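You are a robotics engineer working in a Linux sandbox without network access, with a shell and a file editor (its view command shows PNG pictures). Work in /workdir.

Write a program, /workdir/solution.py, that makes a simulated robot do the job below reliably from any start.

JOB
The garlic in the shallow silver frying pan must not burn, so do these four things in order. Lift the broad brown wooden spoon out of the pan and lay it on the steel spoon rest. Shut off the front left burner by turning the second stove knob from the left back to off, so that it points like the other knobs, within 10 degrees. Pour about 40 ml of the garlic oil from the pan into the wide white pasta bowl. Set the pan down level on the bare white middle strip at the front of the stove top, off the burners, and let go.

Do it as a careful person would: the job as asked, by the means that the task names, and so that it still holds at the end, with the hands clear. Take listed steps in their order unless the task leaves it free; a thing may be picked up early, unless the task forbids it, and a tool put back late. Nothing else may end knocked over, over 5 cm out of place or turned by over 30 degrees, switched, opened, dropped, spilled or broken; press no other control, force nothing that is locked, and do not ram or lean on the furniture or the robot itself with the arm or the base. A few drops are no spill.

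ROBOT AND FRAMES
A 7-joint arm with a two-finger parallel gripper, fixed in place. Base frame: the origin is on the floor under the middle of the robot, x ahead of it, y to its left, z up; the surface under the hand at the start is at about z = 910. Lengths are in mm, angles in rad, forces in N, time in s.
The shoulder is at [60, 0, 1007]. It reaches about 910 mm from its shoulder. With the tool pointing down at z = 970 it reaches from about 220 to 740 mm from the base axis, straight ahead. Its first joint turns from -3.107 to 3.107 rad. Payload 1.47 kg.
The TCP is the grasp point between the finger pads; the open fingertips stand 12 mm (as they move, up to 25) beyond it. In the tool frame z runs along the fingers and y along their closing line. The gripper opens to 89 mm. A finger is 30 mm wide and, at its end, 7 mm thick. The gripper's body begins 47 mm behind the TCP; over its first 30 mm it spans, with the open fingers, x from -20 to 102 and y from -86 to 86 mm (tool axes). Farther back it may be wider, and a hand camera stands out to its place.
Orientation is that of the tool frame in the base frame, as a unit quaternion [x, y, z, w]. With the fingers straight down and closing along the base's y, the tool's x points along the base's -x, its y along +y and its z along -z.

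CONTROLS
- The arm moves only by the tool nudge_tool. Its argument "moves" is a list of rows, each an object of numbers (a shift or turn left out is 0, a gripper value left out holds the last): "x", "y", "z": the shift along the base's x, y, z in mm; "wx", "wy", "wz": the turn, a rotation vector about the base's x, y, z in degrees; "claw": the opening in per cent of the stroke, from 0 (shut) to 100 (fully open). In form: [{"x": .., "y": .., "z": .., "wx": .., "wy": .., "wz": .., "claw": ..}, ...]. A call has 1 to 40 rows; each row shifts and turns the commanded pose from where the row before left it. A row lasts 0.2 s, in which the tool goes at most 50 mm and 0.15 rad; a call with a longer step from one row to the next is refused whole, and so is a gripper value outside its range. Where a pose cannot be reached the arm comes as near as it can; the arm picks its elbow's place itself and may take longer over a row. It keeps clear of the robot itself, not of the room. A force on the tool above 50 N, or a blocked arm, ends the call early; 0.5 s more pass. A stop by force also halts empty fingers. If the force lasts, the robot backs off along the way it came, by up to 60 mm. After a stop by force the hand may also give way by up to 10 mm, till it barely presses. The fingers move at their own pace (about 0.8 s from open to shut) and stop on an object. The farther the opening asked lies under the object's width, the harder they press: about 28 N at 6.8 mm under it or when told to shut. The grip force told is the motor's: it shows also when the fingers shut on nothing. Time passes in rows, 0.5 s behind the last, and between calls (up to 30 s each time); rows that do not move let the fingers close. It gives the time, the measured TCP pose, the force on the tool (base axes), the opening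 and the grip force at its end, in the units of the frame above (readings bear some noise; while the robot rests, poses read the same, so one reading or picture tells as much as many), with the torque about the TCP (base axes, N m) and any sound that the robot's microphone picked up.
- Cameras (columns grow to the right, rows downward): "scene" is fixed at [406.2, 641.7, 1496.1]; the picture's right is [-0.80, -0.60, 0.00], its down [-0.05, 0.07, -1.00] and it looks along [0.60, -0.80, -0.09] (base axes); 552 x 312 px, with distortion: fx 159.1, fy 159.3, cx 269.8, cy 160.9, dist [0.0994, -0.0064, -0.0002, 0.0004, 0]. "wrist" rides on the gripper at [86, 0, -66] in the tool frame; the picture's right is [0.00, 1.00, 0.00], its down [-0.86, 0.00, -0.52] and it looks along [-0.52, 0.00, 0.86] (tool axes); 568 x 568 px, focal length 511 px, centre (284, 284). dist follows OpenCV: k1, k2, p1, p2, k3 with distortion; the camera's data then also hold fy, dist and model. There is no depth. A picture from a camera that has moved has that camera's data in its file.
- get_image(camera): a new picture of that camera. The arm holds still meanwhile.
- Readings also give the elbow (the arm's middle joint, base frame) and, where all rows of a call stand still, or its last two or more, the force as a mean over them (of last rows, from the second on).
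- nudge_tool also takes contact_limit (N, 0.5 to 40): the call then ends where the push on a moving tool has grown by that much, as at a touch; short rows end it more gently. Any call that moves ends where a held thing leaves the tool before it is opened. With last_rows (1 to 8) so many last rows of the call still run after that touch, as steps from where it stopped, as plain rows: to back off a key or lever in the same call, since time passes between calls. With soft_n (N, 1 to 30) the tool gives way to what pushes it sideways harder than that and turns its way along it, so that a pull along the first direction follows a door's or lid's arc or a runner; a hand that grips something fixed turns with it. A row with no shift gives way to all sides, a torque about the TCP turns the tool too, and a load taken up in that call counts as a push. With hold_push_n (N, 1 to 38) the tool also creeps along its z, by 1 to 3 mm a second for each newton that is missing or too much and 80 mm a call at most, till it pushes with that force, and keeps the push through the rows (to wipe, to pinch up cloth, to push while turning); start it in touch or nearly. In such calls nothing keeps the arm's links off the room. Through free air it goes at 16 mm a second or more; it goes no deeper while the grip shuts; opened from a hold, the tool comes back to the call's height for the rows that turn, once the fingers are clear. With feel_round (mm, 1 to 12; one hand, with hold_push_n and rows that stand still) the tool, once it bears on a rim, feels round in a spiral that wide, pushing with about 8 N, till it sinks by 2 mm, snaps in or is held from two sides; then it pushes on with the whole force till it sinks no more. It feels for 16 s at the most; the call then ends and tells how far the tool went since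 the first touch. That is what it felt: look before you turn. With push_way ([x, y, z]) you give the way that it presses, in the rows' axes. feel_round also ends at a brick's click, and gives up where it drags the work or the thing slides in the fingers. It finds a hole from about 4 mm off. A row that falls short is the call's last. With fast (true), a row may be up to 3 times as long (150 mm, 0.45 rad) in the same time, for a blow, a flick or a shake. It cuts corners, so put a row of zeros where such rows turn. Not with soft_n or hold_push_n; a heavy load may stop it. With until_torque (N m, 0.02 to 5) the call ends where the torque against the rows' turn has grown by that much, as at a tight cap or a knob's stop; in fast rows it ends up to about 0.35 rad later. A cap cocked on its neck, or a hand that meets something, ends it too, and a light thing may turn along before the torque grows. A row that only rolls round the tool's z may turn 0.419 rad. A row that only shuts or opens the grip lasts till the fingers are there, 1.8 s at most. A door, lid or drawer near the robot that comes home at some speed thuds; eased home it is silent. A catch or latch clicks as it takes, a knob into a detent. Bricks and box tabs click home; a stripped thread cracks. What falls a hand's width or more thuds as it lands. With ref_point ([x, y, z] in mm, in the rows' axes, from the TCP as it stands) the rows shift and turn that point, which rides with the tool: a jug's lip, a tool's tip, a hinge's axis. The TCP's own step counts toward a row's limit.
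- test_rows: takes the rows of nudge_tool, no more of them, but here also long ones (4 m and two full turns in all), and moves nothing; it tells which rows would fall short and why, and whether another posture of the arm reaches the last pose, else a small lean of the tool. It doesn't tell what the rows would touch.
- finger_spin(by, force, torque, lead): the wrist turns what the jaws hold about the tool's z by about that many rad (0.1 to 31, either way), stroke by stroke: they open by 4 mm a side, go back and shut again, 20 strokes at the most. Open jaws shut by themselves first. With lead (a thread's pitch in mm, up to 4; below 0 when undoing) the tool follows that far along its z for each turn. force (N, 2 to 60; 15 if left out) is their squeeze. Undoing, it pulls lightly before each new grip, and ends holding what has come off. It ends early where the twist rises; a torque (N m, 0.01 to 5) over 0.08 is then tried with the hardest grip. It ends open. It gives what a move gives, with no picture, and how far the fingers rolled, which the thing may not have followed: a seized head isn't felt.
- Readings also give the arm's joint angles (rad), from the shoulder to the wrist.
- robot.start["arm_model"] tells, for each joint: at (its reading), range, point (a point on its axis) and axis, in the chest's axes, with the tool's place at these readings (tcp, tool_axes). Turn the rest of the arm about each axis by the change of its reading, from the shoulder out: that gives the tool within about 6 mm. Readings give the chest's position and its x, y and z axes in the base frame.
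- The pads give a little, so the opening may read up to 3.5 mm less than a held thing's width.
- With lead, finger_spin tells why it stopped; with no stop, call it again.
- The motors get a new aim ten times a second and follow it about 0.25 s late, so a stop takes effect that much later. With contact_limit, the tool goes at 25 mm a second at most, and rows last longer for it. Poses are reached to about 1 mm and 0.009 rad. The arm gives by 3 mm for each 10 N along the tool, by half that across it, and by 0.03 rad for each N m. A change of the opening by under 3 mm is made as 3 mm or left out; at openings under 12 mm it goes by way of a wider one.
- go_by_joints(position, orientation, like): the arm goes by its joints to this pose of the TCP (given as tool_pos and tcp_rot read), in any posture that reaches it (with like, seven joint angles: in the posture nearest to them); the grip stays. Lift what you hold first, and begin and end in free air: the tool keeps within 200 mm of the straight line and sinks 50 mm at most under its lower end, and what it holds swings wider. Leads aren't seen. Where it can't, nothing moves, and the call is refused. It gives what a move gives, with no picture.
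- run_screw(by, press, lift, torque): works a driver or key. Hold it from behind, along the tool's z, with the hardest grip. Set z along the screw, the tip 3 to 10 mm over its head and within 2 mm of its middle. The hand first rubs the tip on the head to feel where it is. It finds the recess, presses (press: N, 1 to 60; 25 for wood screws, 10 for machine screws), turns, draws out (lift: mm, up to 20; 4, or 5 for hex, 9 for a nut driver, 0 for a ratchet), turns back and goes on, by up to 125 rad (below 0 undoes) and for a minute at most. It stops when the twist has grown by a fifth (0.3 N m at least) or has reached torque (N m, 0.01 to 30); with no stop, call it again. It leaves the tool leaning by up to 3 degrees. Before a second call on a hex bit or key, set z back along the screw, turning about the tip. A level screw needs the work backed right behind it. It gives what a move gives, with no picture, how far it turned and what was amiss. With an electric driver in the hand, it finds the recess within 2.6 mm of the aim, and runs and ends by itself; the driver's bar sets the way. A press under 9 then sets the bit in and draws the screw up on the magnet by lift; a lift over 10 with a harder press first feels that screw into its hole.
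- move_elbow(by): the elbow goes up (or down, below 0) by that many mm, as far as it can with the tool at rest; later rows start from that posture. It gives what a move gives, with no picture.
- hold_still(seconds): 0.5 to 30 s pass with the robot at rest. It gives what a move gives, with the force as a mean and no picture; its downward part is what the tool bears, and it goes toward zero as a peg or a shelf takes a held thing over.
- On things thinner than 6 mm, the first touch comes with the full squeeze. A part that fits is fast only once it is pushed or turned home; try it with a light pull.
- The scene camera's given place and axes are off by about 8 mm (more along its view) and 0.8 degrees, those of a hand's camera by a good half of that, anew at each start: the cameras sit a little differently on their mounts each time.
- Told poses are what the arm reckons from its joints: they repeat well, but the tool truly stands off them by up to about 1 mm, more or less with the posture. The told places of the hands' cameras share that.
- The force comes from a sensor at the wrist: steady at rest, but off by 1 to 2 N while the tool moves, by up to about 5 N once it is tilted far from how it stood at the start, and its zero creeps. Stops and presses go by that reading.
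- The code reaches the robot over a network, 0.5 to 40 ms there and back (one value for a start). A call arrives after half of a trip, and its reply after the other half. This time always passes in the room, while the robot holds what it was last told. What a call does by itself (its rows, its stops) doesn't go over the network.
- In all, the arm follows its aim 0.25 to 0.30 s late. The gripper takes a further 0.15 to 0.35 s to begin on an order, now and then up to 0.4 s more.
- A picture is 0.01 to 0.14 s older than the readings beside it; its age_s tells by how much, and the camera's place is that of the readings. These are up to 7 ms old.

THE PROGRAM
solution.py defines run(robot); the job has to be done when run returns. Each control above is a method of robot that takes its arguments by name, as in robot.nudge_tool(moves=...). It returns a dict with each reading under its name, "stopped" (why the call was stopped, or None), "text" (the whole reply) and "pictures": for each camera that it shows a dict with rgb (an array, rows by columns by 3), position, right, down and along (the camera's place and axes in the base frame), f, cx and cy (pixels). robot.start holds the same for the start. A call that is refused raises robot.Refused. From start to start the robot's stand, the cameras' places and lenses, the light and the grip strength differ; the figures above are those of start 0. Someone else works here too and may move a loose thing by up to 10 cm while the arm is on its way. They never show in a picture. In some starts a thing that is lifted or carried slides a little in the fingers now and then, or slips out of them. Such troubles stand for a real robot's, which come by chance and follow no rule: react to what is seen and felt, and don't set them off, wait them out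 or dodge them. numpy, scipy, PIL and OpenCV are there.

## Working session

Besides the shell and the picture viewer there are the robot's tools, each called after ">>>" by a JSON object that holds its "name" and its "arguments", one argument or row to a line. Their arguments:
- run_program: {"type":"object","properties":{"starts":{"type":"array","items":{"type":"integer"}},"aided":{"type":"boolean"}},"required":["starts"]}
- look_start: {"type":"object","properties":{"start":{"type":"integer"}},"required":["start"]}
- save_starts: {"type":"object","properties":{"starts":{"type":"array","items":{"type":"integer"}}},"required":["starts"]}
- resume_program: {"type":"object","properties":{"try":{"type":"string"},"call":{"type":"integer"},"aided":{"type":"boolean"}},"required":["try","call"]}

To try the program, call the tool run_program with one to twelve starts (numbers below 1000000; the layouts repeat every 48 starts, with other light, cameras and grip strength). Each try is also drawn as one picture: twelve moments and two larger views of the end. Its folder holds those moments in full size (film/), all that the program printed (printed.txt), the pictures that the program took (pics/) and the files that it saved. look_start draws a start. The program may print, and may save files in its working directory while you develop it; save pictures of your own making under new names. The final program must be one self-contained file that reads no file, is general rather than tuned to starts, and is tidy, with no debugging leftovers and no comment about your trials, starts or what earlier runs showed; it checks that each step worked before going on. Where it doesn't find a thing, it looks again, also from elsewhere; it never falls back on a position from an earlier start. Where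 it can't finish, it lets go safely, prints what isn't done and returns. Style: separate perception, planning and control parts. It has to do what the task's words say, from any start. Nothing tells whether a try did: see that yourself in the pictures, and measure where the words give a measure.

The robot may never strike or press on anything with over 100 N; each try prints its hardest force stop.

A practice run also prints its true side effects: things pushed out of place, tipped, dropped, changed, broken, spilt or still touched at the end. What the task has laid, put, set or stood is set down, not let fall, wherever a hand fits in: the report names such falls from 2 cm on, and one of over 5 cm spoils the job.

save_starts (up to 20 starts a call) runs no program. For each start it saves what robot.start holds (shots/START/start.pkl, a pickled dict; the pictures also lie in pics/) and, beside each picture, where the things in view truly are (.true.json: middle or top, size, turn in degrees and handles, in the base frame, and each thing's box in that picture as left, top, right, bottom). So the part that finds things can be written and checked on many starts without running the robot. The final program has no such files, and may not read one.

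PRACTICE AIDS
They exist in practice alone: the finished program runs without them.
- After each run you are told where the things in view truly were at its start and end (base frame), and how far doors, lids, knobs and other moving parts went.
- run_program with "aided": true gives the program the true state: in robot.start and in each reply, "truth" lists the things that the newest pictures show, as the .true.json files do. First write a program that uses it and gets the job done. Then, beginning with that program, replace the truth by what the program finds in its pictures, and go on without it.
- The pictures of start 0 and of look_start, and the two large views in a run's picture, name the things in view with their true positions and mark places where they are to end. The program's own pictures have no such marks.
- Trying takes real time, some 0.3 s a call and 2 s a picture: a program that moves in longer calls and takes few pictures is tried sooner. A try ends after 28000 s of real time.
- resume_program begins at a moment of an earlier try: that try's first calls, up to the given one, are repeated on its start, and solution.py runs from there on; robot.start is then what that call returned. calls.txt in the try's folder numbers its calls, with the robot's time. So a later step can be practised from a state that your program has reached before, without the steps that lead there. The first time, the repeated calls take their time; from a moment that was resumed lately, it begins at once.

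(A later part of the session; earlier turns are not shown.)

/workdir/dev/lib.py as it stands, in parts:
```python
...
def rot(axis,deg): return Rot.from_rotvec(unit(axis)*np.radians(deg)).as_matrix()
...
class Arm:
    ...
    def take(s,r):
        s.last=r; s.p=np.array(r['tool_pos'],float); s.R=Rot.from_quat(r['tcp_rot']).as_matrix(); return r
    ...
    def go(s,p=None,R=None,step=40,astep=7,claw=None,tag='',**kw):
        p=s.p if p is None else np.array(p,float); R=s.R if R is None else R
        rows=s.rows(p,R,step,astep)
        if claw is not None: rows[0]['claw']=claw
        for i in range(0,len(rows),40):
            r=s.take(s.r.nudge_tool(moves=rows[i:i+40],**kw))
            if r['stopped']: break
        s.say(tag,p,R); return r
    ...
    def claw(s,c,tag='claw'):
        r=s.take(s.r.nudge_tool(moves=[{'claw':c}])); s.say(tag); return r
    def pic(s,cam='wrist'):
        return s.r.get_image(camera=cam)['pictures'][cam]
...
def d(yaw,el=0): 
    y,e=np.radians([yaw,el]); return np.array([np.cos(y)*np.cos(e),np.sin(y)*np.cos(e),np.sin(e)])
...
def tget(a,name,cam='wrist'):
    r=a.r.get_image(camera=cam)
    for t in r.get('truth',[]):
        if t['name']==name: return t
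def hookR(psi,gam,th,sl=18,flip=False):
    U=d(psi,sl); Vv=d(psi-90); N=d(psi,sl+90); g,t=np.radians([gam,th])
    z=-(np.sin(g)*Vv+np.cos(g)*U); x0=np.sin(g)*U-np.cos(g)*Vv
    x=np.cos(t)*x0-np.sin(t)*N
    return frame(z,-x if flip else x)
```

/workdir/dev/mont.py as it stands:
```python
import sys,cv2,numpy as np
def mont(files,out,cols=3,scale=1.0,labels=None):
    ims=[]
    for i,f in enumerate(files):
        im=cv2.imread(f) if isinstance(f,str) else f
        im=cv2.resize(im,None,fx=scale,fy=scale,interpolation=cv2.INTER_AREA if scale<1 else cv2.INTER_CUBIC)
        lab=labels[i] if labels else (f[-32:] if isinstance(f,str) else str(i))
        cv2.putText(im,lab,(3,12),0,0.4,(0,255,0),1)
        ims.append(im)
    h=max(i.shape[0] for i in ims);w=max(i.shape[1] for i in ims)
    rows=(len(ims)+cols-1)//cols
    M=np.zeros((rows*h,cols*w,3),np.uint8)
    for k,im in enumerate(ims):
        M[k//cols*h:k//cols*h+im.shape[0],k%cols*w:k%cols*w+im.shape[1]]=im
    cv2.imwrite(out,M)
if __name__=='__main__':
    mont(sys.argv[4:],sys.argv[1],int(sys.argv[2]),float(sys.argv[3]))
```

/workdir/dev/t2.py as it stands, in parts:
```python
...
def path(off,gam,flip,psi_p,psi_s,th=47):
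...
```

```bash
cd /workdir; cut -c1-330 runs/015_start0/printed.txt
```

```text
 t=52.1 p=[ 450.7 -199.9 1100.1] err [0.7 0.1 0.1] 0.4 F=[1.8, 0.1, 1.3] M=[0.17, 0.08, -0.28] w=55.2 g=0.1 q=[-1.51 -1.06  1.2   2.4  -0.37  0.74  1.5 ] stop=None
jgo t=57.1 p=[ 347.8 -284.6 1095.7] err [0.2 0.1 0.3] 0.2 F=[1.9, 0.7, 1.8] M=[0.23, 0.02, -0.28] w=55.2 g=0.0 q=[-0.12 -0.46 -0.04  2.62 -1.52  1.44 -2.33] stop=None
 t=58.2 p=[ 343.7 -334.6 1006.4] err [-0.4 -0.5 -0.4] 0.3 F=[2.0, 0.7, 1.5] M=[0.21, 0.02, -0.29] w=55.2 g=0.0 q=[-0.2  -0.22 -0.15  2.66 -1.72  1.32 -2.05] stop=None
in t=61.2 p=[ 340.1 -392.8  996.5] err [0.3 0.6 0.5] 0.2 F=[2.1, 0.8, 1.7] M=[0.22, 0.03, -0.3] w=55.2 g=0.1 q=[-0.29 -0.12 -0.26  2.58 -1.88  1.2  -2.  ] stop=None
raise t=63.2 p=[ 340.4 -393.2 1012.7] err [ 0.6  0.2 -0.3] 0.3 F=[1.8, 0.9, -2.8] M=[0.28, 0.15, -0.3] w=56.0 g=1.9 q=[-0.28 -0.17 -0.26  2.57 -1.87  1.19 -1.83] stop=None
{'name': 'frying pan', 'centre': [412.0, -430.0, 989.0], 'size': [468.0, 265.0, 88.0], 'yaw': 152.0, 'tilt': 4, 'foot_top_z': [929.0, 1049.0], 'handles': [[283.0, -360.0, 1028.0]]}
claw t=64.4 p=[ 340.2 -393.3 1012.4]  F=[1.4, 1.2, -2.7] M=[0.29, 0.14, -0.31] w=43.6 g=1.9 q=[-0.29 -0.17 -0.26  2.57 -1.87  1.18 -1.83] stop=None
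raise t=66.2 p=[ 339.8 -394.2 1019.2] err [-0.  -0.8 -1.8] 2.1 F=[2.1, 0.8, -7.2] M=[0.82, 1.17, -0.28] w=45.6 g=14.5 q=[-0.29 -0.19 -0.26  2.57 -1.86  1.18 -1.82] stop=None
{'name': 'frying pan', 'centre': [413.0, -433.0, 997.0], 'size': [468.0, 265.0, 88.0], 'yaw': 153.0, 'tilt': 6, 'foot_top_z': [927.0, 1067.0], 'handles': [[284.0, -366.0, 1042.0]]}
lift t=68.6 p=[ 340.7 -392.4 1038.3] err [0.9 1.  2.3] 2.3 F=[2.3, 0.6, -8.2] M=[0.98, 1.43, -0.32] w=45.6 g=14.7 q=[-0.28 -0.23 -0.26  2.57 -1.86  1.2  -1.78] stop=None
{'name': 'frying pan', 'centre': [415.0, -432.0, 1022.0], 'size': [468.0, 265.0, 88.0], 'yaw': 152.0, 'tilt': 2, 'foot_top_z': [971.0, 1073.0], 'handles': [[284.0, -363.0, 1057.0]]}
lift t=70.2 p=[ 339.4 -393.4 1056.2] err [-0.4  0.   0.2] 0.2 F=[2.2, 0.7, -8.9] M=[0.97, 1.47, -0.35] w=45.6 g=14.5 q=[-0.29 -0.28 -0.26  2.55 -1.83  1.18 -1.82] stop=None
{'name': 'frying pan', 'centre': [414.0, -434.0, 1042.0], 'size': [468.0, 265.0, 88.0], 'yaw': 152.0, 'tilt': 1, 'foot_top_z': [994.0, 1091.0], 'handles': [[283.0, -364.0, 1073.0]]}
[[ 80.835    2.235    0.52    -8.62     0.987    1.4275  -0.335 ]
 [101.095    2.22     0.5     -8.63     0.9855   1.4235  -0.334 ]
 [121.365    2.25     0.555   -8.69     0.9775   1.4255  -0.3405]
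 [141.625    2.405    0.615   -8.565    0.994    1.4285  -0.358 ]
 [161.885    2.35     0.705   -8.445    1.0105   1.4265  -0.3525]
 [182.15     2.3      0.655   -8.39     1.019    1.4235  -0.3445]
 [202.4      2.28     0.67    -8.34     1.0275   1.424   -0.343 ]
 [222.67     2.265    0.6     -8.33     1.0285   1.4265  -0.343 ]
 [242.925    2.345    0.59    -8.42     1.0165   1.4295  -0.3535]
 [263.19     2.44     0.58    -8.41     1.0155   1.43    -0.3685]]
[5.84887861e+01 1.12334322e-01 1.01483989e-01 1.50146595e-01
 2.13700140e-02 4.87339717e-03 1.59354165e-02]
t: 272.8
tool_pos: [339.4, -393.5, 1056.0]
tcp_rot: [0.248, 0.709, -0.637, 0.172]
ft_force: [2.4, 0.5, -8.4]
mean force: [2.4, 0.52, -8.44]
moment: [1.01, 1.43, -0.37]
gripper_width: 45.6
grip_force: 14.5
joint angles: [-0.286, -0.274, -0.255, 2.552, -1.831, 1.185, -1.822]
elbow: [26.8, -3.9, 1302.8]
chest position: [0.1, -0.1, 1007.0]
chest axes: [[1.0, 0.0, -0.0002], [0.0, 1.0, 0.0002], [0.0002, -0.0002, 1.0]]
[[280.73     2.445    0.515   -8.41     1.018    1.429   -0.3685]
 [295.795    2.4      0.575   -8.305    1.0325   1.43    -0.361 ]
 [310.87     2.415    0.55    -8.27     1.039    1.43    -0.3635]]
[1.30495273e+01 9.27361850e-02 8.84433277e-02 1.08153697e-01
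 1.54371486e-02 1.79505494e-03 1.44183525e-02]
t: 318.0
tool_pos: [339.4, -393.5, 1056.0]
tcp_rot: [0.248, 0.709, -0.637, 0.172]
ft_force: [2.4, 0.8, -8.3]
mean force: [2.45, 0.57, -8.29]
moment: [1.03, 1.43, -0.36]
gripper_width: 45.6
grip_force: 14.7
joint angles: [-0.286, -0.274, -0.255, 2.552, -1.831, 1.185, -1.822]
elbow: [26.8, -3.9, 1302.8]
joints allow a turn about the tool's z of: [4.887, -1.222]
chest position: [0.1, -0.1, 1007.0]
chest axes: [[1.0, 0.0, -0.0002], [0.0, 1.0, 0.0002], [0.0002, -0.0002, 1.0]]
{'stopped': None, 'text': 'every row is in reach', 'every row is in reach': '', 'truth': [{'name': 'wooden spoon', 'centre': [248.0, -663.0, 943.0], 'size': [305.0, 72.0, 10.0], 'yaw': 89.0, 'tilt': 8, 'foot_top_z': [917.0, 970.0]}, {'name': 'spoon rest', 'centre': [252.0, -711.0, 930.0], 'size': [245.0, 118.0, 31.0], 'yaw': -91
taken dict_keys(['stopped', 'text', 'taken', 'truth', 'pictures'])
```

```bash
cd /workdir; grep -n hold runs/015_start0/calls.txt | head -2; cat > solution.py <<'EOF'
import sys; sys.path.insert(0,'/workdir/dev')
from lib import *
def sf(yaw,tilt=0,roll=0): return rot(d(yaw),-roll)@np.column_stack([d(yaw,tilt),d(yaw+90),d(yaw,tilt+90)])
def run(robot):
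    a=Arm(robot)
    S=sf(152,1.5); o=np.array([414,-434,1042.])-S@[101.5,0,44]
    oT=a.R.T@(o-a.p); ST=a.R.T@S
    def cen(c,S,**k):
        R=S@ST.T; return a.go(np.array(c)-R@oT,R,**k)
    def put(lip,yaw,roll,**k):
        S=sf(yaw,0,roll); return cen(np.array(lip)-S@[0,135,46],S,**k)
    log=[]
    def weigh(n=12):
        v=[]
        for i in range(n):
            r=a.take(robot.nudge_tool(moves=[{'x':0}])); v.append(r['ft_force']+r['mean force']+r['moment'])
        v=np.array(v); log.append((r['t'],a.p,a.R,v)); print('W t=',r['t'],v.mean(0).round(3)[3:],r['gripper_width'],r['grip_force'])
        pickle.dump(log,open('w.pkl','wb'))
    cen([497,-477,1005],sf(152),step=8,astep=2)
    cen([330,-440,1005],sf(100),step=8,astep=2); print(tget(a,'frying pan'))
    L=np.array([61.5,-469,0])-20*d(190)
    put(L+[0,0,1050],100,0,step=8,astep=2); print(tget(a,'frying pan'))
    put(L+[0,0,1030],100,12,step=8,astep=2); print(tget(a,'frying pan')); weigh()
    for b in (20,22,24,26,28,30):
        put(L+[0,0,1015],100,b,step=5,astep=1); a.pic(); robot.hold_still(seconds=3);print(tget(a,'frying pan')); robot.hold_still(seconds=3); a.pic()
        put(L+[0,0,1030],100,12,step=8,astep=2); weigh(); a.pic()
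EOF
```

```text
57:57 71.2 s hold_still
58:58 72.2 s hold_still
```

>>> {"name": "resume_program", "arguments": {
  "try": "015_start0",
  "call": 56,
  "aided": true
}}

```text
start 0: the program ran to its end; ended at 221 s after 139 calls; force stops 0; side effects: spilled 50 ml or g; frying pan was dropped, not set down; something was spilt; picture: runs/016_start0/film.png
truly, at the start (base frame, mm): wooden spoon middle [369.0, -452.0, 985.0], turned 147.0 degrees; spoon rest middle [252.0, -711.0, 930.0], turned -91.0 degrees; front left burner knob middle [485.0, -303.0, 838.0], turned to 90.0 degrees (shut 0.0, open 165.0); frying pan middle [408.0, -429.0, 978.0], turned 152.0 degrees; pasta bowl middle [62.0, -469.0, 956.0], turned 180.0 degrees; stove middle strip top [281.0, -435.0, 914.0], turned 180.0 degrees; burner grate middle [62.0, -472.0, 922.0], turned 180.0 degrees; stock pot lid middle [62.0, -699.0, 1094.0], turned -90.0 degrees; stock pot middle [62.0, -699.0, 1003.0], turned -90.0 degrees; burner grate middle [62.0, -696.0, 922.0], turned 0.0 degrees; oven knob middle [283.0, -303.0, 838.0], turned to 0.0 degrees (shut 0.0, open 265.0); burner grate middle [500.0, -472.0, 922.0], turned -180.0 degrees
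truly, at the end (base frame, mm): front left burner knob middle [485.0, -303.0, 838.0], turned to -0.0 degrees (shut 0.0, open 165.0); pasta bowl middle [65.0, -471.0, 956.0], turned -178.0 degrees; stove middle strip top [281.0, -435.0, 914.0], turned 180.0 degrees; oven knob middle [283.0, -303.0, 838.0], turned to 2.0 degrees (shut 0.0, open 265.0); burner grate middle [62.0, -473.0, 922.0], turned 180.0 degrees; burner grate middle [500.0, -473.0, 922.0], turned 180.0 degrees
truly, parts that move: front left burner knob turns from 0 (shut) to 165 (open) degrees: 90 at the start, -0 to 90 on the way, -0 at the end; oven knob turns from 0 (shut) to 265 (open) degrees: 0 at the start, 0 to 2 on the way, 2 at the end; back left burner knob turns from 0 (shut) to 165 (open) degrees: 0 at the start, 0 to 0 on the way, 0 at the end
6  0.4] 0.3 F=[0.2, 2.1, 0.9] M=[-0.03, -0.1, 0.22] w=42.4 g=0.0 q=[-0.18 -0.36 -0.12  2.46 -0.96  1.95 -1.66] stop=None
W t= 133.2 [ 0.171  2.057  0.842 -0.036 -0.1    0.215] 42.4 0.0
 t=136.2 p=[ 167.3 -260.  1078.8] err [ 0.4  0.5 -0.6] 0.3 F=[0.1, 1.6, 0.6] M=[-0.07, -0.05, 0.14] w=42.4 g=0.1 q=[-0.18 -0.55 -0.15  2.47 -0.93  1.89 -1.68] stop=None
{'name': 'frying pan', 'centre': [155.0, -261.0, 945.0], 'size': [468.0, 265.0, 88.0], 'yaw': 114.0, 'tilt': 24, 'foot_top_z': [795.0, 1094.0], 'handles': [[98.0, -123.0, 916.0]]}
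 t=145.0 p=[ 177.4 -258.3 1068.9] err [-0.1  0.4  0.8] 0.2 F=[0.3, 2.2, 0.9] M=[-0.04, -0.1, 0.23] w=42.4 g=0.0 q=[-0.18 -0.37 -0.12  2.46 -0.96  1.96 -1.66] stop=None
W t= 154.0 [ 0.146  2.148  0.871 -0.037 -0.102  0.232] 42.4 0.2
 t=157.6 p=[ 164.8 -261.6 1083.1] err [ 0.2 -0.7 -0.5] 0.2 F=[0.2, 1.6, 0.6] M=[-0.08, -0.05, 0.15] w=42.4 g=0.1 q=[-0.19 -0.57 -0.16  2.46 -0.93  1.89 -1.69] stop=None
{'name': 'frying pan', 'centre': [155.0, -259.0, 944.0], 'size': [468.0, 265.0, 88.0], 'yaw': 115.0, 'tilt': 24, 'foot_top_z': [795.0, 1093.0], 'handles': [[96.0, -123.0, 915.0]]}
 t=166.9 p=[ 178.1 -258.4 1068. ] err [ 0.6  0.3 -0.1] 0.5 F=[0.2, 2.1, 1.1] M=[-0.01, -0.12, 0.22] w=42.4 g=0.0 q=[-0.18 -0.36 -0.12  2.46 -0.96  1.95 -1.65] stop=None
W t= 175.9 [ 0.264  2.048  1.074 -0.012 -0.117  0.209] 42.4 0.0
 t=179.9 p=[ 162.6 -262.1 1088.2] err [ 0.4 -0.7  0.5] 0.3 F=[-0.2, 1.7, 0.7] M=[-0.08, -0.07, 0.16] w=42.4 g=0.1 q=[-0.19 -0.6  -0.17  2.45 -0.92  1.88 -1.71] stop=None
{'name': 'frying pan', 'centre': [547.0, -106.0, 44.0], 'size': [468.0, 265.0, 88.0], 'yaw': -41.0, 'tilt': 2, 'foot_top_z': [-8.0, 96.0], 'handles': [[660.0, -203.0, 71.0]]}
 t=189.3 p=[ 178.3 -258.7 1068.9] err [ 0.8 -0.   0.8] 0.1 F=[0.1, 2.0, 1.2] M=[-0.01, -0.13, 0.21] w=42.4 g=0.1 q=[-0.18 -0.37 -0.12  2.46 -0.96  1.95 -1.66] stop=None
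W t= 198.3 [ 0.093  2.115  1.137 -0.017 -0.128  0.227] 42.4 0.1
 t=202.5 p=[ 159.8 -262.3 1091.8] err [ 0.2 -0.5  0.2] 0.4 F=[0.0, 1.5, 0.9] M=[-0.06, -0.09, 0.14] w=42.4 g=0.0 q=[-0.19 -0.63 -0.17  2.45 -0.92  1.88 -1.71] stop=None
{'name': 'frying pan', 'centre': [516.0, -123.0, 44.0], 'size': [468.0, 265.0, 88.0], 'yaw': -49.0, 'tilt': 1, 'foot_top_z': [-5.0, 92.0], 'handles': [[614.0, -236.0, 71.0]]}
 t=212.0 p=[ 178.  -258.6 1069.1] err [0.5 0.1 1. ] 0.2 F=[0.1, 2.1, 0.9] M=[-0.03, -0.11, 0.23] w=42.4 g=0.1 q=[-0.18 -0.36 -0.12  2.46 -0.96  1.95 -1.66] stop=None
W t= 221.0 [ 0.005  2.159  1.057 -0.024 -0.127  0.241] 42.4 0.0
```

```bash
cd /workdir; cut -c1-250 runs/016_start0/printed.txt | head -24; ls runs/016_start0/pics | head -30; python3 dev/mont.py pics/m.png 3 0.8 $(ls runs/016_start0/pics/*wrist.png | head -6)
```

```text
 t=71.4 p=[ 331.8 -389.1 1061.7] err [-0.5 -0.6  0.6] 0.2 F=[2.3, 0.4, -8.3] M=[0.9, 1.35, -0.36] w=45.6 g=14.6 q=[-0.29 -0.32 -0.25  2.58 -1.84  1.19 -1.81] stop=None
 t=77.4 p=[ 300.7 -256.6 1062.9] err [ 2.4 -0.9  1.8] 0.5 F=[-0.2, 2.4, -8.1] M=[1.51, 0.09, 0.25] w=45.6 g=14.4 q=[-0.15  0.15 -0.05  2.05 -0.94  2.08 -1.66] stop=None
{'name': 'frying pan', 'centre': [314.0, -340.0, 1051.0], 'size': [468.0, 265.0, 88.0], 'yaw': 99.0, 'tilt': 2, 'foot_top_z': [998.0, 1104.0], 'handles': [[289.0, -193.0, 1078.0]]}
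 t=81.8 p=[ 182.  -257.  1058.3] err [-0.5  0.8 -1.8] 0.6 F=[0.4, 2.5, -9.0] M=[1.62, 0.1, 0.27] w=45.6 g=14.8 q=[-0.18 -0.2  -0.09  2.47 -0.99  2.02 -1.64] stop=None
{'name': 'frying pan', 'centre': [195.0, -340.0, 1046.0], 'size': [468.0, 265.0, 88.0], 'yaw': 99.0, 'tilt': 2, 'foot_top_z': [995.0, 1096.0], 'handles': [[171.0, -193.0, 1073.0]]}
 t=83.8 p=[ 177.5 -258.8 1068.4] err [ 0.  -0.1  0.3] 0.1 F=[0.1, 2.0, -9.4] M=[1.52, 0.22, 0.21] w=45.6 g=15.0 q=[-0.18 -0.37 -0.12  2.46 -0.96  1.95 -1.66] stop=None
{'name': 'frying pan', 'centre': [194.0, -342.0, 1056.0], 'size': [468.0, 265.0, 88.0], 'yaw': 99.0, 'tilt': 14, 'foot_top_z': [977.0, 1135.0], 'handles': [[163.0, -196.0, 1083.0]]}
W t= 93.6 [ 0.234  1.984 -9.38   1.535  0.216  0.198] 45.6 14.7
 t=95.4 p=[ 170.6 -260.8 1072.3] err [-0.4 -1.   1.4] 0.4 F=[-0.5, 1.5, 1.0] M=[-0.03, -0.11, 0.18] w=47.2 g=0.1 q=[-0.18 -0.48 -0.15  2.47 -0.95  1.91 -1.67] stop=stopped in row 8: the held thing left the tool; the commanded pose is now the measured
{'name': 'frying pan', 'centre': [154.0, -262.0, 945.0], 'size': [468.0, 265.0, 88.0], 'yaw': 114.0, 'tilt': 24, 'foot_top_z': [796.0, 1095.0], 'handles': [[99.0, -124.0, 916.0]]}
 t=103.9 p=[ 178.4 -258.5 1068.2] err [0.9 0.2 0.1] 0.1 F=[-0.1, 1.9, 0.5] M=[-0.05, -0.09, 0.22] w=42.4 g=0.1 q=[-0.18 -0.37 -0.12  2.46 -0.96  1.95 -1.66] stop=None
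W t= 112.9 [-0.04   1.867  0.704 -0.034 -0.091  0.214] 42.4 0.0
 t=115.5 p=[ 168.3 -260.6 1074.4] err [-0.7 -0.4 -0.8] 0.4 F=[-0.1, 1.9, 0.6] M=[-0.09, -0.07, 0.21] w=42.4 g=0.0 q=[-0.19 -0.5  -0.15  2.47 -0.94  1.9  -1.67] stop=None
{'name': 'frying pan', 'centre': [154.0, -262.0, 945.0], 'size': [468.0, 265.0, 88.0], 'yaw': 114.0, 'tilt': 24, 'foot_top_z': [796.0, 1094.0], 'handles': [[99.0, -124.0, 916.0]]}
 t=124.1 p=[ 177.7 -259.3 1068.5] err [ 0.2 -0.6  0.4] 0.3 F=[0.2, 2.1, 0.9] M=[-0.03, -0.1, 0.22] w=42.4 g=0.0 q=[-0.18 -0.36 -0.12  2.46 -0.96  1.95 -1.66] stop=None
W t= 133.2 [ 0.171  2.057  0.842 -0.036 -0.1    0.215] 42.4 0.0
 t=136.2 p=[ 167.3 -260.  1078.8] err [ 0.4  0.5 -0.6] 0.3 F=[0.1, 1.6, 0.6] M=[-0.07, -0.05, 0.14] w=42.4 g=0.1 q=[-0.18 -0.55 -0.15  2.47 -0.93  1.89 -1.68] stop=None
{'name': 'frying pan', 'centre': [155.0, -261.0, 945.0], 'size': [468.0, 265.0, 88.0], 'yaw': 114.0, 'tilt': 24, 'foot_top_z': [795.0, 1094.0], 'handles': [[98.0, -123.0, 916.0]]}
 t=145.0 p=[ 177.4 -258.3 1068.9] err [-0.1  0.4  0.8] 0.2 F=[0.3, 2.2, 0.9] M=[-0.04, -0.1, 0.23] w=42.4 g=0.0 q=[-0.18 -0.37 -0.12  2.46 -0.96  1.96 -1.66] stop=None
W t= 154.0 [ 0.146  2.148  0.871 -0.037 -0.102  0.232] 42.4 0.2
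 t=157.6 p=[ 164.8 -261.6 1083.1] err [ 0.2 -0.7 -0.5] 0.2 F=[0.2, 1.6, 0.6] M=[-0.08, -0.05, 0.15] w=42.4 g=0.1 q=[-0.19 -0.57 -0.16  2.46 -0.93  1.89 -1.69] stop=None
{'name': 'frying pan', 'centre': [155.0, -259.0, 944.0], 'size': [468.0, 265.0, 88.0], 'yaw': 115.0, 'tilt': 24, 'foot_top_z': [795.0, 1093.0], 'handles': [[96.0, -123.0, 915.0]]}
 t=166.9 p=[ 178.1 -258.4 1068. ] err [ 0.6  0.3 -0.1] 0.5 F=[0.2, 2.1, 1.1] M=[-0.01, -0.12, 0.22] w=42.4 g=0.0 q=[-0.18 -0.36 -0.12  2.46 -0.96  1.95 -1.65] stop=None
W t= 175.9 [ 0.264  2.048  1.074 -0.012 -0.117  0.209] 42.4 0.0
071_wrist.json
071_wrist.png
075_wrist.json
075_wrist.png
077_wrist.json
077_wrist.png
080_wrist.json
080_wrist.png
096_wrist.json
096_wrist.png
098_wrist.json
098_wrist.png
101_wrist.json
101_wrist.png
116_wrist.json
116_wrist.png
119_wrist.json
119_wrist.png
121_wrist.json
121_wrist.png
124_wrist.json
124_wrist.png
139_wrist.json
139_wrist.png
141_wrist.json
141_wrist.png
144_wrist.json
144_wrist.png
146_wrist.json
146_wrist.png
```

View /workdir/pics/m.png

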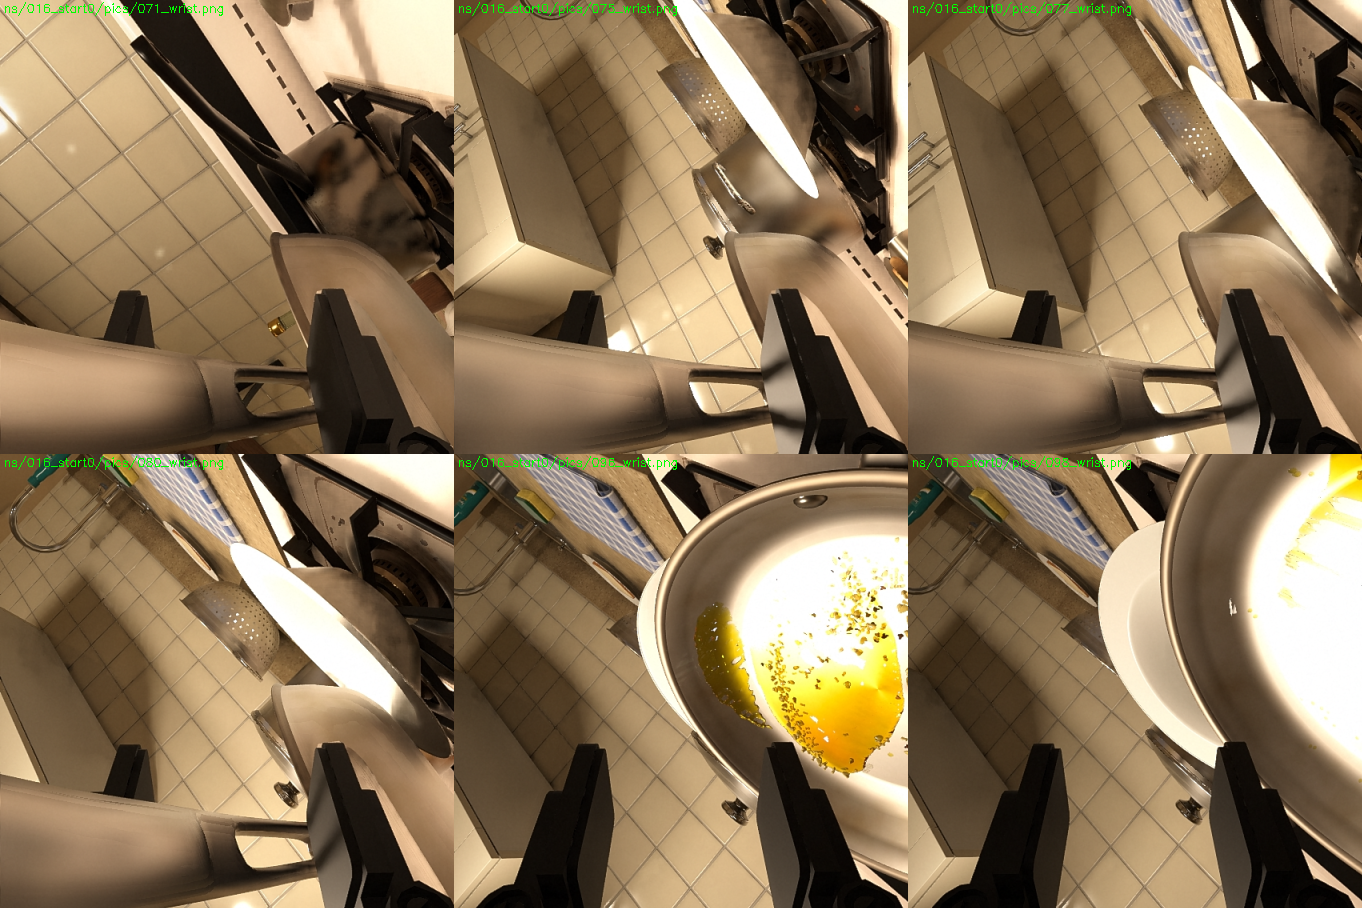

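```bash
cd /workdir; sed -n 42,47p runs/015_start0/calls.txt; cat > solution.py <<'EOF'
import sys; sys.path.insert(0,'/workdir/dev')
from lib import *
def sf(yaw,tilt=0,roll=0): return rot(d(yaw),-roll)@np.column_stack([d(yaw,tilt),d(yaw+90),d(yaw,tilt+90)])
def run(robot):
    a=Arm(robot)
    R=hookR(152,65,30)
    G=np.array([497,-477,934.])+sf(152)@[182,0,58]+R[:,2]*8
    a.go(G-R[:,2]*70+[0,0,8],R)
    a.go(G+[0,0,5],R,step=10,tag='in',contact_limit=5); a.pic()
    a.go(G+[0,0,22],hookR(152,65,45),step=4,astep=2,tag='raise'); print(tget(a,'frying pan'))
    a.claw(54)
    a.go(G+[0,0,30],hookR(152,65,51),step=4,astep=2,tag='raise'); print(tget(a,'frying pan'))
    a.go(G+[0,0,45],hookR(152,65,53),step=4,astep=2,tag='lift'); print(tget(a,'frying pan'))
    a.go(G+[0,0,65],hookR(152,65,53),step=4,astep=2,tag='lift'); t=tget(a,'frying pan'); print(t)
    S=sf(t['yaw'],t['tilt']); o=np.array(t['centre'])-S@[101.5,0,44]
    oT=a.R.T@(o-a.p); ST=a.R.T@S; print('oT',oT.tolist(),'ST',ST.tolist())
    def cen(c,S,**k):
        R=S@ST.T; return a.go(np.array(c)-R@oT,R,**k)
    def put(lip,yaw,tilt,**k):
        S=sf(yaw,tilt); return cen(np.array(lip)-S@[-135,0,46],S,**k)
    log=[]
    def weigh(n=8):
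        v=[]
        for i in range(n):
            r=a.take(robot.nudge_tool(moves=[{'x':0}])); v.append(r['ft_force']+r['mean force']+r['moment'])
        v=np.array(v); log.append((r['t'],a.p,a.R,v)); print('W t=',r['t'],v.mean(0).round(3)[3:],r['gripper_width'],r['grip_force'])
        pickle.dump(log,open('w.pkl','wb'))
    cen([497,-477,1005],sf(152),step=8,astep=2)
    cen([300,-400,1005],sf(100),step=8,astep=2); print(tget(a,'frying pan'))
    L=np.array([61.5,-469,0])+10*d(70)
    put(L+[0,0,1050],70,0,step=8,astep=2); print(tget(a,'frying pan'));weigh()
    put(L+[0,0,1020],70,15,step=8,astep=2); print(tget(a,'frying pan')); weigh(); weigh()
    for b in (20,22,24,26,28,30):
        put(L+[0,0,1005],70,b,step=5,astep=1); weigh(10); print(tget(a,'frying pan'))
        put(L+[0,0,1020],70,15,step=8,astep=2); weigh(); a.pic()
    put(L+[0,0,1050],70,0,step=8,astep=2); weigh();weigh()
    put(L+[0,0,1100]+170*d(-20),70,12,step=8,astep=2); a.pic()
    cen([287,-385,1000],sf(95,1),step=8,astep=2); print(tget(a,'frying pan'))
EOF
```

```text
42 52.1 s nudge_tool
43 57.1 s go_by_joints
44 58.2 s nudge_tool
45 58.3 s get_image
46 61.2 s nudge_tool
47 61.2 s get_image
```

>>> {"name": "resume_program", "arguments": {
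  "try": "015_start0",
  "call": 43,
  "aided": true
}}

```text
start 0: the program ran to its end; ended at 237 s after 196 calls; force stops 0; side effects: frying pan is still touched; picture: runs/017_start0/film.png
truly, at the start (base frame, mm): wooden spoon middle [369.0, -452.0, 985.0], turned 147.0 degrees; spoon rest middle [252.0, -711.0, 930.0], turned -91.0 degrees; front left burner knob middle [485.0, -303.0, 838.0], turned to 90.0 degrees (shut 0.0, open 165.0); frying pan middle [408.0, -429.0, 978.0], turned 152.0 degrees; pasta bowl middle [62.0, -469.0, 956.0], turned 180.0 degrees; stove middle strip top [281.0, -435.0, 914.0], turned 180.0 degrees; burner grate middle [62.0, -472.0, 922.0], turned 180.0 degrees; stock pot lid middle [62.0, -699.0, 1094.0], turned -90.0 degrees; stock pot middle [62.0, -699.0, 1003.0], turned -90.0 degrees; burner grate middle [62.0, -696.0, 922.0], turned 0.0 degrees; oven knob middle [283.0, -303.0, 838.0], turned to 0.0 degrees (shut 0.0, open 265.0); burner grate middle [500.0, -472.0, 922.0], turned -180.0 degrees
truly, at the end (base frame, mm): front left burner knob middle [485.0, -303.0, 838.0], turned to -0.0 degrees (shut 0.0, open 165.0); frying pan middle [291.0, -302.0, 1032.0], turned 100.0 degrees; pasta bowl middle [62.0, -469.0, 956.0], turned -180.0 degrees; oven knob middle [283.0, -303.0, 838.0], turned to 0.0 degrees (shut 0.0, open 265.0); burner grate middle [62.0, -472.0, 922.0], turned -180.0 degrees; burner grate middle [500.0, -473.0, 922.0], turned -180.0 degrees; back left burner knob middle [585.0, -303.0, 838.0], turned to 0.0 degrees (shut 0.0, open 165.0)
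truly, parts that move: front left burner knob turns from 0 (shut) to 165 (open) degrees: 90 at the start, -0 to 90 on the way, -0 at the end; oven knob turns from 0 (shut) to 265 (open) degrees: 0 at the start, 0 to 0 on the way, 0 at the end; back left burner knob turns from 0 (shut) to 165 (open) degrees: 0 at the start, 0 to 0 on the way, 0 at the end
59.0, 1106.0], 'size': [468.0, 265.0, 88.0], 'yaw': 70.0, 'tilt': 20, 'foot_top_z': [976.0, 1235.0], 'handles': [[179.0, -136.0, 1183.0]]}
 t=165.1 p=[ 162.7 -157.5 1107.9] err [ 0.5 -0.2  0. ] 0.4 F=[-0.3, 3.2, -8.8] M=[1.52, -0.68, 0.46] w=50.0 g=14.9 q=[-0.19 -0.16 -0.1   2.2  -0.57  2.4  -1.52] stop=None
W t= 171.2 [-0.448  3.054 -8.674  1.502 -0.685  0.445] 50.0 14.8
 t=174.9 p=[ 151.7 -183.4 1163. ] err [-0.9  0.1  1. ] 0.6 F=[-0.4, 3.1, -9.0] M=[1.32, -0.59, 0.49] w=49.2 g=14.7 q=[-0.2  -0.22 -0.17  2.06 -0.68  2.48 -1.87] stop=None
W t= 182.4 [-0.463  3.055 -8.971  1.315 -0.585  0.432] 49.2 14.6
{'name': 'frying pan', 'centre': [135.0, -263.0, 1116.0], 'size': [468.0, 265.0, 88.0], 'yaw': 70.0, 'tilt': 21, 'foot_top_z': [980.0, 1252.0], 'handles': [[176.0, -141.0, 1196.0]]}
 t=184.6 p=[ 162.2 -156.9 1107.7] err [ 0.   0.4 -0.2] 0.8 F=[-0.8, 3.2, -8.5] M=[1.46, -0.68, 0.45] w=49.2 g=14.3 q=[-0.19 -0.16 -0.1   2.2  -0.56  2.4  -1.53] stop=None
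W t= 190.6 [-0.364  3.178 -8.722  1.511 -0.687  0.456] 49.2 14.6
 t=194.9 p=[ 150.2 -188.1 1171.3] err [-0.5  0.7 -0.7] 1.8 F=[-0.4, 3.7, -9.7] M=[1.6, -0.56, 0.36] w=53.6 g=9.6 q=[-0.2  -0.22 -0.19  2.03 -0.69  2.49 -1.96] stop=None
W t= 204.2 [-0.515  2.899 -8.765  1.37  -0.446  0.406] 52.0 16.6
{'name': 'frying pan', 'centre': [144.0, -278.0, 1104.0], 'size': [468.0, 265.0, 88.0], 'yaw': 75.0, 'tilt': 28, 'foot_top_z': [942.0, 1265.0], 'handles': [[170.0, -163.0, 1198.0]]}
 t=206.8 p=[ 160.8 -157.8 1106.6] err [-1.4 -0.5 -1.3] 0.4 F=[-0.5, 3.2, -8.7] M=[1.69, -0.55, 0.44] w=52.0 g=15.8 q=[-0.19 -0.16 -0.11  2.21 -0.56  2.4  -1.52] stop=None
W t= 212.8 [-0.326  3.056 -8.83   1.692 -0.53   0.448] 52.0 17.3
 t=215.0 p=[ 166.  -145.3 1052.6] err [-0.3  0.8 -0.1] 0.5 F=[-0.2, 3.3, -8.4] M=[1.85, -0.66, 0.5] w=52.0 g=16.5 q=[-0.18 -0.03 -0.08  2.3  -0.5   2.3  -1.17] stop=None
W t= 221.0 [-0.221  3.348 -8.375  1.831 -0.646  0.489] 52.0 16.6
W t= 227.0 [-0.214  3.348 -8.416  1.825 -0.635  0.48 ] 52.0 16.8
 t=232.9 p=[ 324.1 -209.9 1172.3] err [0.7 1.6 1.2] 0.7 F=[-0.6, 3.3, -8.6] M=[1.77, -0.56, 0.42] w=52.0 g=16.6 q=[-0.22  0.39 -0.06  1.39 -0.79  2.62 -1.78] stop=None
 t=237.1 p=[ 258.2 -194.4 1051.4] err [ 0.  -1.  -0.7] 1.2 F=[0.5, 2.6, -8.7] M=[1.93, 0.25, 0.26] w=52.0 g=17.2 q=[-0.12  0.08  0.04  2.2  -0.8   2.18 -1.4 ] stop=None
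{'name': 'frying pan', 'centre': [291.0, -302.0, 1032.0], 'size': [468.0, 265.0, 88.0], 'yaw': 100.0, 'tilt': 4, 'foot_top_z': [975.0, 1089.0], 'handles': [[265.0, -155.0, 1059.0]]}
```

```bash
cd /workdir; cut -c1-200 runs/017_start0/printed.txt; ls runs/017_start0/pics | grep png;  python3 dev/mont.py pics/m.png 3 0.8 $(ls runs/017_start0/pics/*wrist.png | tail -6)
```

```text
 t=58.2 p=[ 339.9 -330.8 1006.9] err [-0.8 -0.6 -1.2] 0.2 F=[1.9, 0.7, 1.4] M=[0.2, 0.02, -0.28] w=55.2 g=0.1 q=[-0.2  -0.24 -0.15  2.67 -1.71  1.33 -2.05] stop=None
in t=61.6 p=[ 336.  -399.6  995.7] err [ 0.3 -0.1 -0.3] 0.3 F=[2.0, 0.8, 1.8] M=[0.23, 0.03, -0.29] w=55.2 g=0.0 q=[-0.3  -0.12 -0.27  2.58 -1.9   1.18 -2.  ] stop=None
raise t=63.8 p=[ 336.6 -398.7 1013.4] err [0.9 0.8 0.4] 0.1 F=[1.6, 0.9, -2.9] M=[0.24, 0.15, -0.3] w=56.0 g=1.7 q=[-0.3  -0.17 -0.27  2.57 -1.89  1.18 -1.78] stop=None
{'name': 'frying pan', 'centre': [412.0, -430.0, 990.0], 'size': [468.0, 265.0, 88.0], 'yaw': 152.0, 'tilt': 4, 'foot_top_z': [929.0, 1052.0], 'handles': [[283.0, -360.0, 1030.0]]}
claw t=64.7 p=[ 336.5 -398.8 1013.2]  F=[1.9, 0.9, -2.8] M=[0.26, 0.14, -0.3] w=48.8 g=1.7 q=[-0.3  -0.17 -0.27  2.57 -1.89  1.18 -1.79] stop=None
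raise t=67.0 p=[ 335.3 -399.9 1021.5] err [-0.4 -0.4  0.5] 0.6 F=[1.4, 0.6, -3.5] M=[0.23, 0.21, -0.29] w=58.4 g=2.1 q=[-0.3  -0.2  -0.28  2.57 -1.87  1.17 -1.72] stop=None
{'name': 'frying pan', 'centre': [419.0, -432.0, 996.0], 'size': [468.0, 265.0, 88.0], 'yaw': 152.0, 'tilt': 6, 'foot_top_z': [927.0, 1065.0], 'handles': [[291.0, -363.0, 1040.0]]}
lift t=68.4 p=[ 335.6 -398.7 1032.5] err [-0.1  0.8 -3.5] 2.5 F=[2.0, 0.6, -8.8] M=[0.93, 1.58, -0.33] w=50.4 g=16.6 q=[-0.3  -0.23 -0.27  2.57 -1.86  1.16 -1.76] stop=None
{'name': 'frying pan', 'centre': [419.0, -434.0, 1009.0], 'size': [468.0, 265.0, 88.0], 'yaw': 151.0, 'tilt': 7, 'foot_top_z': [935.0, 1083.0], 'handles': [[291.0, -364.0, 1052.0]]}
lift t=70.2 p=[ 335.5 -400.5 1058.4] err [-0.2 -1.   2.4] 3.1 F=[1.8, 0.1, -7.9] M=[0.82, 1.38, -0.32] w=50.4 g=16.1 q=[-0.3  -0.27 -0.27  2.55 -1.87  1.18 -1.72] stop=None
{'name': 'frying pan', 'centre': [421.0, -436.0, 1044.0], 'size': [468.0, 265.0, 88.0], 'yaw': 150.0, 'tilt': 6, 'foot_top_z': [985.0, 1102.0], 'handles': [[290.0, -365.0, 1073.0]]}
oT [-96.43314817365113, 157.70799910902142, 78.09430831496024] ST [[0.6555900064970108, 0.2756117131027984, -0.7030219960867443], [-0.6123225429402371, -0.35078068361629505, -0.7085294739168486], [-0.
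 t=71.6 p=[ 319.9 -396.4 1052.8] err [ 0.1 -0.  -0.9] 0.4 F=[2.3, 0.4, -8.3] M=[1.02, 1.59, -0.39] w=50.4 g=15.8 q=[-0.32 -0.32 -0.28  2.64 -1.97  1.19 -1.57] stop=None
 t=77.7 p=[ 256.3 -211.4 1054. ] err [ 1.9 -0.7  0.3] 0.7 F=[1.0, 2.0, -9.7] M=[1.72, 0.3, 0.19] w=50.4 g=15.3 q=[-0.12  0.01  0.03  2.27 -0.88  2.12 -1.41] stop=None
{'name': 'frying pan', 'centre': [283.0, -300.0, 1049.0], 'size': [468.0, 265.0, 88.0], 'yaw': 100.0, 'tilt': 9, 'foot_top_z': [964.0, 1134.0], 'handles': [[254.0, -152.0, 1062.0]]}
 t=81.5 p=[ 166.1 -146.  1053.1] err [-0.2  0.1  0.4] 0.5 F=[-0.2, 3.2, -8.8] M=[1.6, -0.68, 0.48] w=50.4 g=15.7 q=[-0.2  -0.03 -0.06  2.31 -0.51  2.31 -1.16] stop=None
{'name': 'frying pan', 'centre': [146.0, -237.0, 1048.0], 'size': [468.0, 265.0, 88.0], 'yaw': 70.0, 'tilt': 9, 'foot_top_z': [964.0, 1133.0], 'handles': [[194.0, -94.0, 1061.0]]}
W t= 87.5 [-0.01   3.175 -8.776  1.596 -0.675  0.465] 50.4 15.5
 t=89.7 p=[ 162.5 -156.8 1109.2] err [0.3 0.5 1.3] 0.5 F=[0.1, 3.1, -8.7] M=[1.48, -0.67, 0.46] w=50.4 g=15.7 q=[-0.2  -0.16 -0.09  2.2  -0.57  2.41 -1.51] stop=None
{'name': 'frying pan', 'centre': [142.0, -243.0, 1081.0], 'size': [468.0, 265.0, 88.0], 'yaw': 69.0, 'tilt': 10, 'foot_top_z': [991.0, 1171.0], 'handles': [[189.0, -108.0, 1131.0]]}
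W t= 95.7 [-0.276  3.021 -9.209  1.485 -0.615  0.431] 50.4 15.2
W t= 101.8 [-0.3    3.035 -9.23   1.488 -0.615  0.442] 50.4 15.8
 t=103.5 p=[ 159.1 -166.  1120.3] err [-0.1 -0.4  0.1] 0.3 F=[-0.8, 3.0, -9.1] M=[1.4, -0.59, 0.41] w=50.4 g=15.0 q=[-0.21 -0.18 -0.12  2.17 -0.59  2.41 -1.63] stop=None
W t= 111.0 [-0.506  2.885 -9.182  1.431 -0.599  0.409] 50.4 15.2
{'name': 'frying pan', 'centre': [141.0, -250.0, 1084.0], 'size': [468.0, 265.0, 88.0], 'yaw': 70.0, 'tilt': 14, 'foot_top_z': [974.0, 1193.0], 'handles': [[185.0, -119.0, 1147.0]]}
 t=112.4 p=[ 163.  -157.8 1107.7] err [ 0.8 -0.5 -0.2] 0.3 F=[-0.5, 2.7, -9.1] M=[1.46, -0.6, 0.4] w=50.4 g=15.3 q=[-0.2  -0.16 -0.1   2.2  -0.56  2.4  -1.52] stop=None
W t= 118.5 [-0.494  2.958 -9.131  1.486 -0.629  0.433] 50.4 15.3
 t=120.4 p=[ 158.2 -169.5 1131.1] err [0.5 0.  0.2] 0.2 F=[-0.1, 2.8, -9.1] M=[1.39, -0.59, 0.43] w=50.4 g=15.1 q=[-0.2  -0.19 -0.13  2.14 -0.61  2.43 -1.69] stop=None
W t= 128.0 [-0.305  2.878 -9.085  1.398 -0.6    0.407] 50.0 14.9
{'name': 'frying pan', 'centre': [140.0, -252.0, 1092.0], 'size': [468.0, 265.0, 88.0], 'yaw': 70.0, 'tilt': 16, 'foot_top_z': [975.0, 1208.0], 'handles': [[184.0, -124.0, 1160.0]]}
 t=129.3 p=[ 161.8 -157.3 1107.6] err [-0.4 -0.  -0.3] 0.4 F=[-0.1, 3.2, -8.8] M=[1.49, -0.64, 0.45] w=50.0 g=15.2 q=[-0.2  -0.16 -0.1   2.21 -0.56  2.4  -1.52] stop=None
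W t= 135.3 [-0.312  3.102 -8.839  1.49  -0.664  0.461] 50.0 15.1
 t=137.7 p=[ 156.4 -173.5 1141.9] err [0.3 0.4 0.5] 0.5 F=[-0.8, 3.3, -9.1] M=[1.43, -0.64, 0.44] w=50.0 g=15.0 q=[-0.2  -0.2  -0.14  2.12 -0.63  2.45 -1.75] stop=None
W t= 145.3 [-0.242  3.093 -9.059  1.367 -0.593  0.439] 50.0 14.8
{'name': 'frying pan', 'centre': [138.0, -255.0, 1100.0], 'size': [468.0, 265.0, 88.0], 'yaw': 70.0, 'tilt': 18, 'foot_top_z': [978.0, 1222.0], 'handles': [[181.0, -129.0, 1172.0]]}
 t=146.8 p=[ 163.1 -156.9 1108.4] err [0.9 0.4 0.5] 0.6 F=[-0.1, 3.4, -9.0] M=[1.5, -0.64, 0.48] w=50.0 g=14.2 q=[-0.2  -0.16 -0.1   2.2  -0.56  2.4  -1.52] stop=None
W t= 152.9 [-0.28   3.13  -8.925  1.495 -0.658  0.449] 50.0 14.7
 t=155.6 p=[ 153.8 -178.9 1150.4] err [-0.7 -0.4 -1.4] 0.4 F=[-0.2, 3.0, -9.1] M=[1.33, -0.58, 0.42] w=50.0 g=14.6 q=[-0.2  -0.21 -0.16  2.1  -0.65  2.46 -1.81] stop=None
W t= 163.2 [-0.285  3.063 -8.981  1.339 -0.597  0.429] 50.0 14.2
{'name': 'frying pan', 'centre': [136.0, -259.0, 1106.0], 'size': [468.0, 265.0, 88.0], 'yaw': 70.0, 'tilt': 20, 'foot_top_z': [976.0, 1235.0], 'handles': [[179.0, -136.0, 1183.0]]}
 t=165.1 p=[ 162.7 -157.5 1107.9] err [ 0.5 -0.2  0. ] 0.4 F=[-0.3, 3.2, -8.8] M=[1.52, -0.68, 0.46] w=50.0 g=14.9 q=[-0.19 -0.16 -0.1   2.2  -0.57  2.4  -1.52] stop=None
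W t= 171.2 [-0.448  3.054 -8.674  1.502 -0.685  0.445] 50.0 14.8
 t=174.9 p=[ 151.7 -183.4 1163. ] err [-0.9  0.1  1. ] 0.6 F=[-0.4, 3.1, -9.0] M=[1.32, -0.59, 0.49] w=49.2 g=14.7 q=[-0.2  -0.22 -0.17  2.06 -0.68  2.48 -1.87] stop=None
W t= 182.4 [-0.463  3.055 -8.971  1.315 -0.585  0.432] 49.2 14.6
{'name': 'frying pan', 'centre': [135.0, -263.0, 1116.0], 'size': [468.0, 265.0, 88.0], 'yaw': 70.0, 'tilt': 21, 'foot_top_z': [980.0, 1252.0], 'handles': [[176.0, -141.0, 1196.0]]}
 t=184.6 p=[ 162.2 -156.9 1107.7] err [ 0.   0.4 -0.2] 0.8 F=[-0.8, 3.2, -8.5] M=[1.46, -0.68, 0.45] w=49.2 g=14.3 q=[-0.19 -0.16 -0.1   2.2  -0.56  2.4  -1.53] stop=None
W t= 190.6 [-0.364  3.178 -8.722  1.511 -0.687  0.456] 49.2 14.6
 t=194.9 p=[ 150.2 -188.1 1171.3] err [-0.5  0.7 -0.7] 1.8 F=[-0.4, 3.7, -9.7] M=[1.6, -0.56, 0.36] w=53.6 g=9.6 q=[-0.2  -0.22 -0.19  2.03 -0.69  2.49 -1.96] stop=None
W t= 204.2 [-0.515  2.899 -8.765  1.37  -0.446  0.406] 52.0 16.6
{'name': 'frying pan', 'centre': [144.0, -278.0, 1104.0], 'size': [468.0, 265.0, 88.0], 'yaw': 75.0, 'tilt': 28, 'foot_top_z': [942.0, 1265.0], 'handles': [[170.0, -163.0, 1198.0]]}
 t=206.8 p=[ 160.8 -157.8 1106.6] err [-1.4 -0.5 -1.3] 0.4 F=[-0.5, 3.2, -8.7] M=[1.69, -0.55, 0.44] w=52.0 g=15.8 q=[-0.19 -0.16 -0.11  2.21 -0.56  2.4  -1.52] stop=None
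W t= 212.8 [-0.326  3.056 -8.83   1.692 -0.53   0.448] 52.0 17.3
 t=215.0 p=[ 166.  -145.3 1052.6] err [-0.3  0.8 -0.1] 0.5 F=[-0.2, 3.3, -8.4] M=[1.85, -0.66, 0.5] w=52.0 g=16.5 q=[-0.18 -0.03 -0.08  2.3  -0.5   2.3  -1.17] stop=None
W t= 221.0 [-0.221  3.348 -8.375  1.831 -0.646  0.489] 52.0 16.6
W t= 227.0 [-0.214  3.348 -8.416  1.825 -0.635  0.48 ] 52.0 16.8
 t=232.9 p=[ 324.1 -209.9 1172.3] err [0.7 1.6 1.2] 0.7 F=[-0.6, 3.3, -8.6] M=[1.77, -0.56, 0.42] w=52.0 g=16.6 q=[-0.22  0.39 -0.06  1.39 -0.79  2.62 -1.78] stop=None
 t=237.1 p=[ 258.2 -194.4 1051.4] err [ 0.  -1.  -0.7] 1.2 F=[0.5, 2.6, -8.7] M=[1.93, 0.25, 0.26] w=52.0 g=17.2 q=[-0.12  0.08  0.04  2.2  -0.8   2.18 -1.4 ] stop=None
{'name': 'frying pan', 'centre': [291.0, -302.0, 1032.0], 'size': [468.0, 265.0, 88.0], 'yaw': 100.0, 'tilt': 4, 'foot_top_z': [975.0, 1089.0], 'handles': [[265.0, -155.0, 1059.0]]}
058_wrist.png
061_wrist.png
064_wrist.png
066_wrist.png
069_wrist.png
073_wrist.png
075_wrist.png
087_wrist.png
118_wrist.png
130_wrist.png
143_wrist.png
154_wrist.png
167_wrist.png
178_wrist.png
191_wrist.png
202_wrist.png
215_wrist.png
226_wrist.png
239_wrist.png
250_wrist.png
271_wrist.png
273_wrist.png
```

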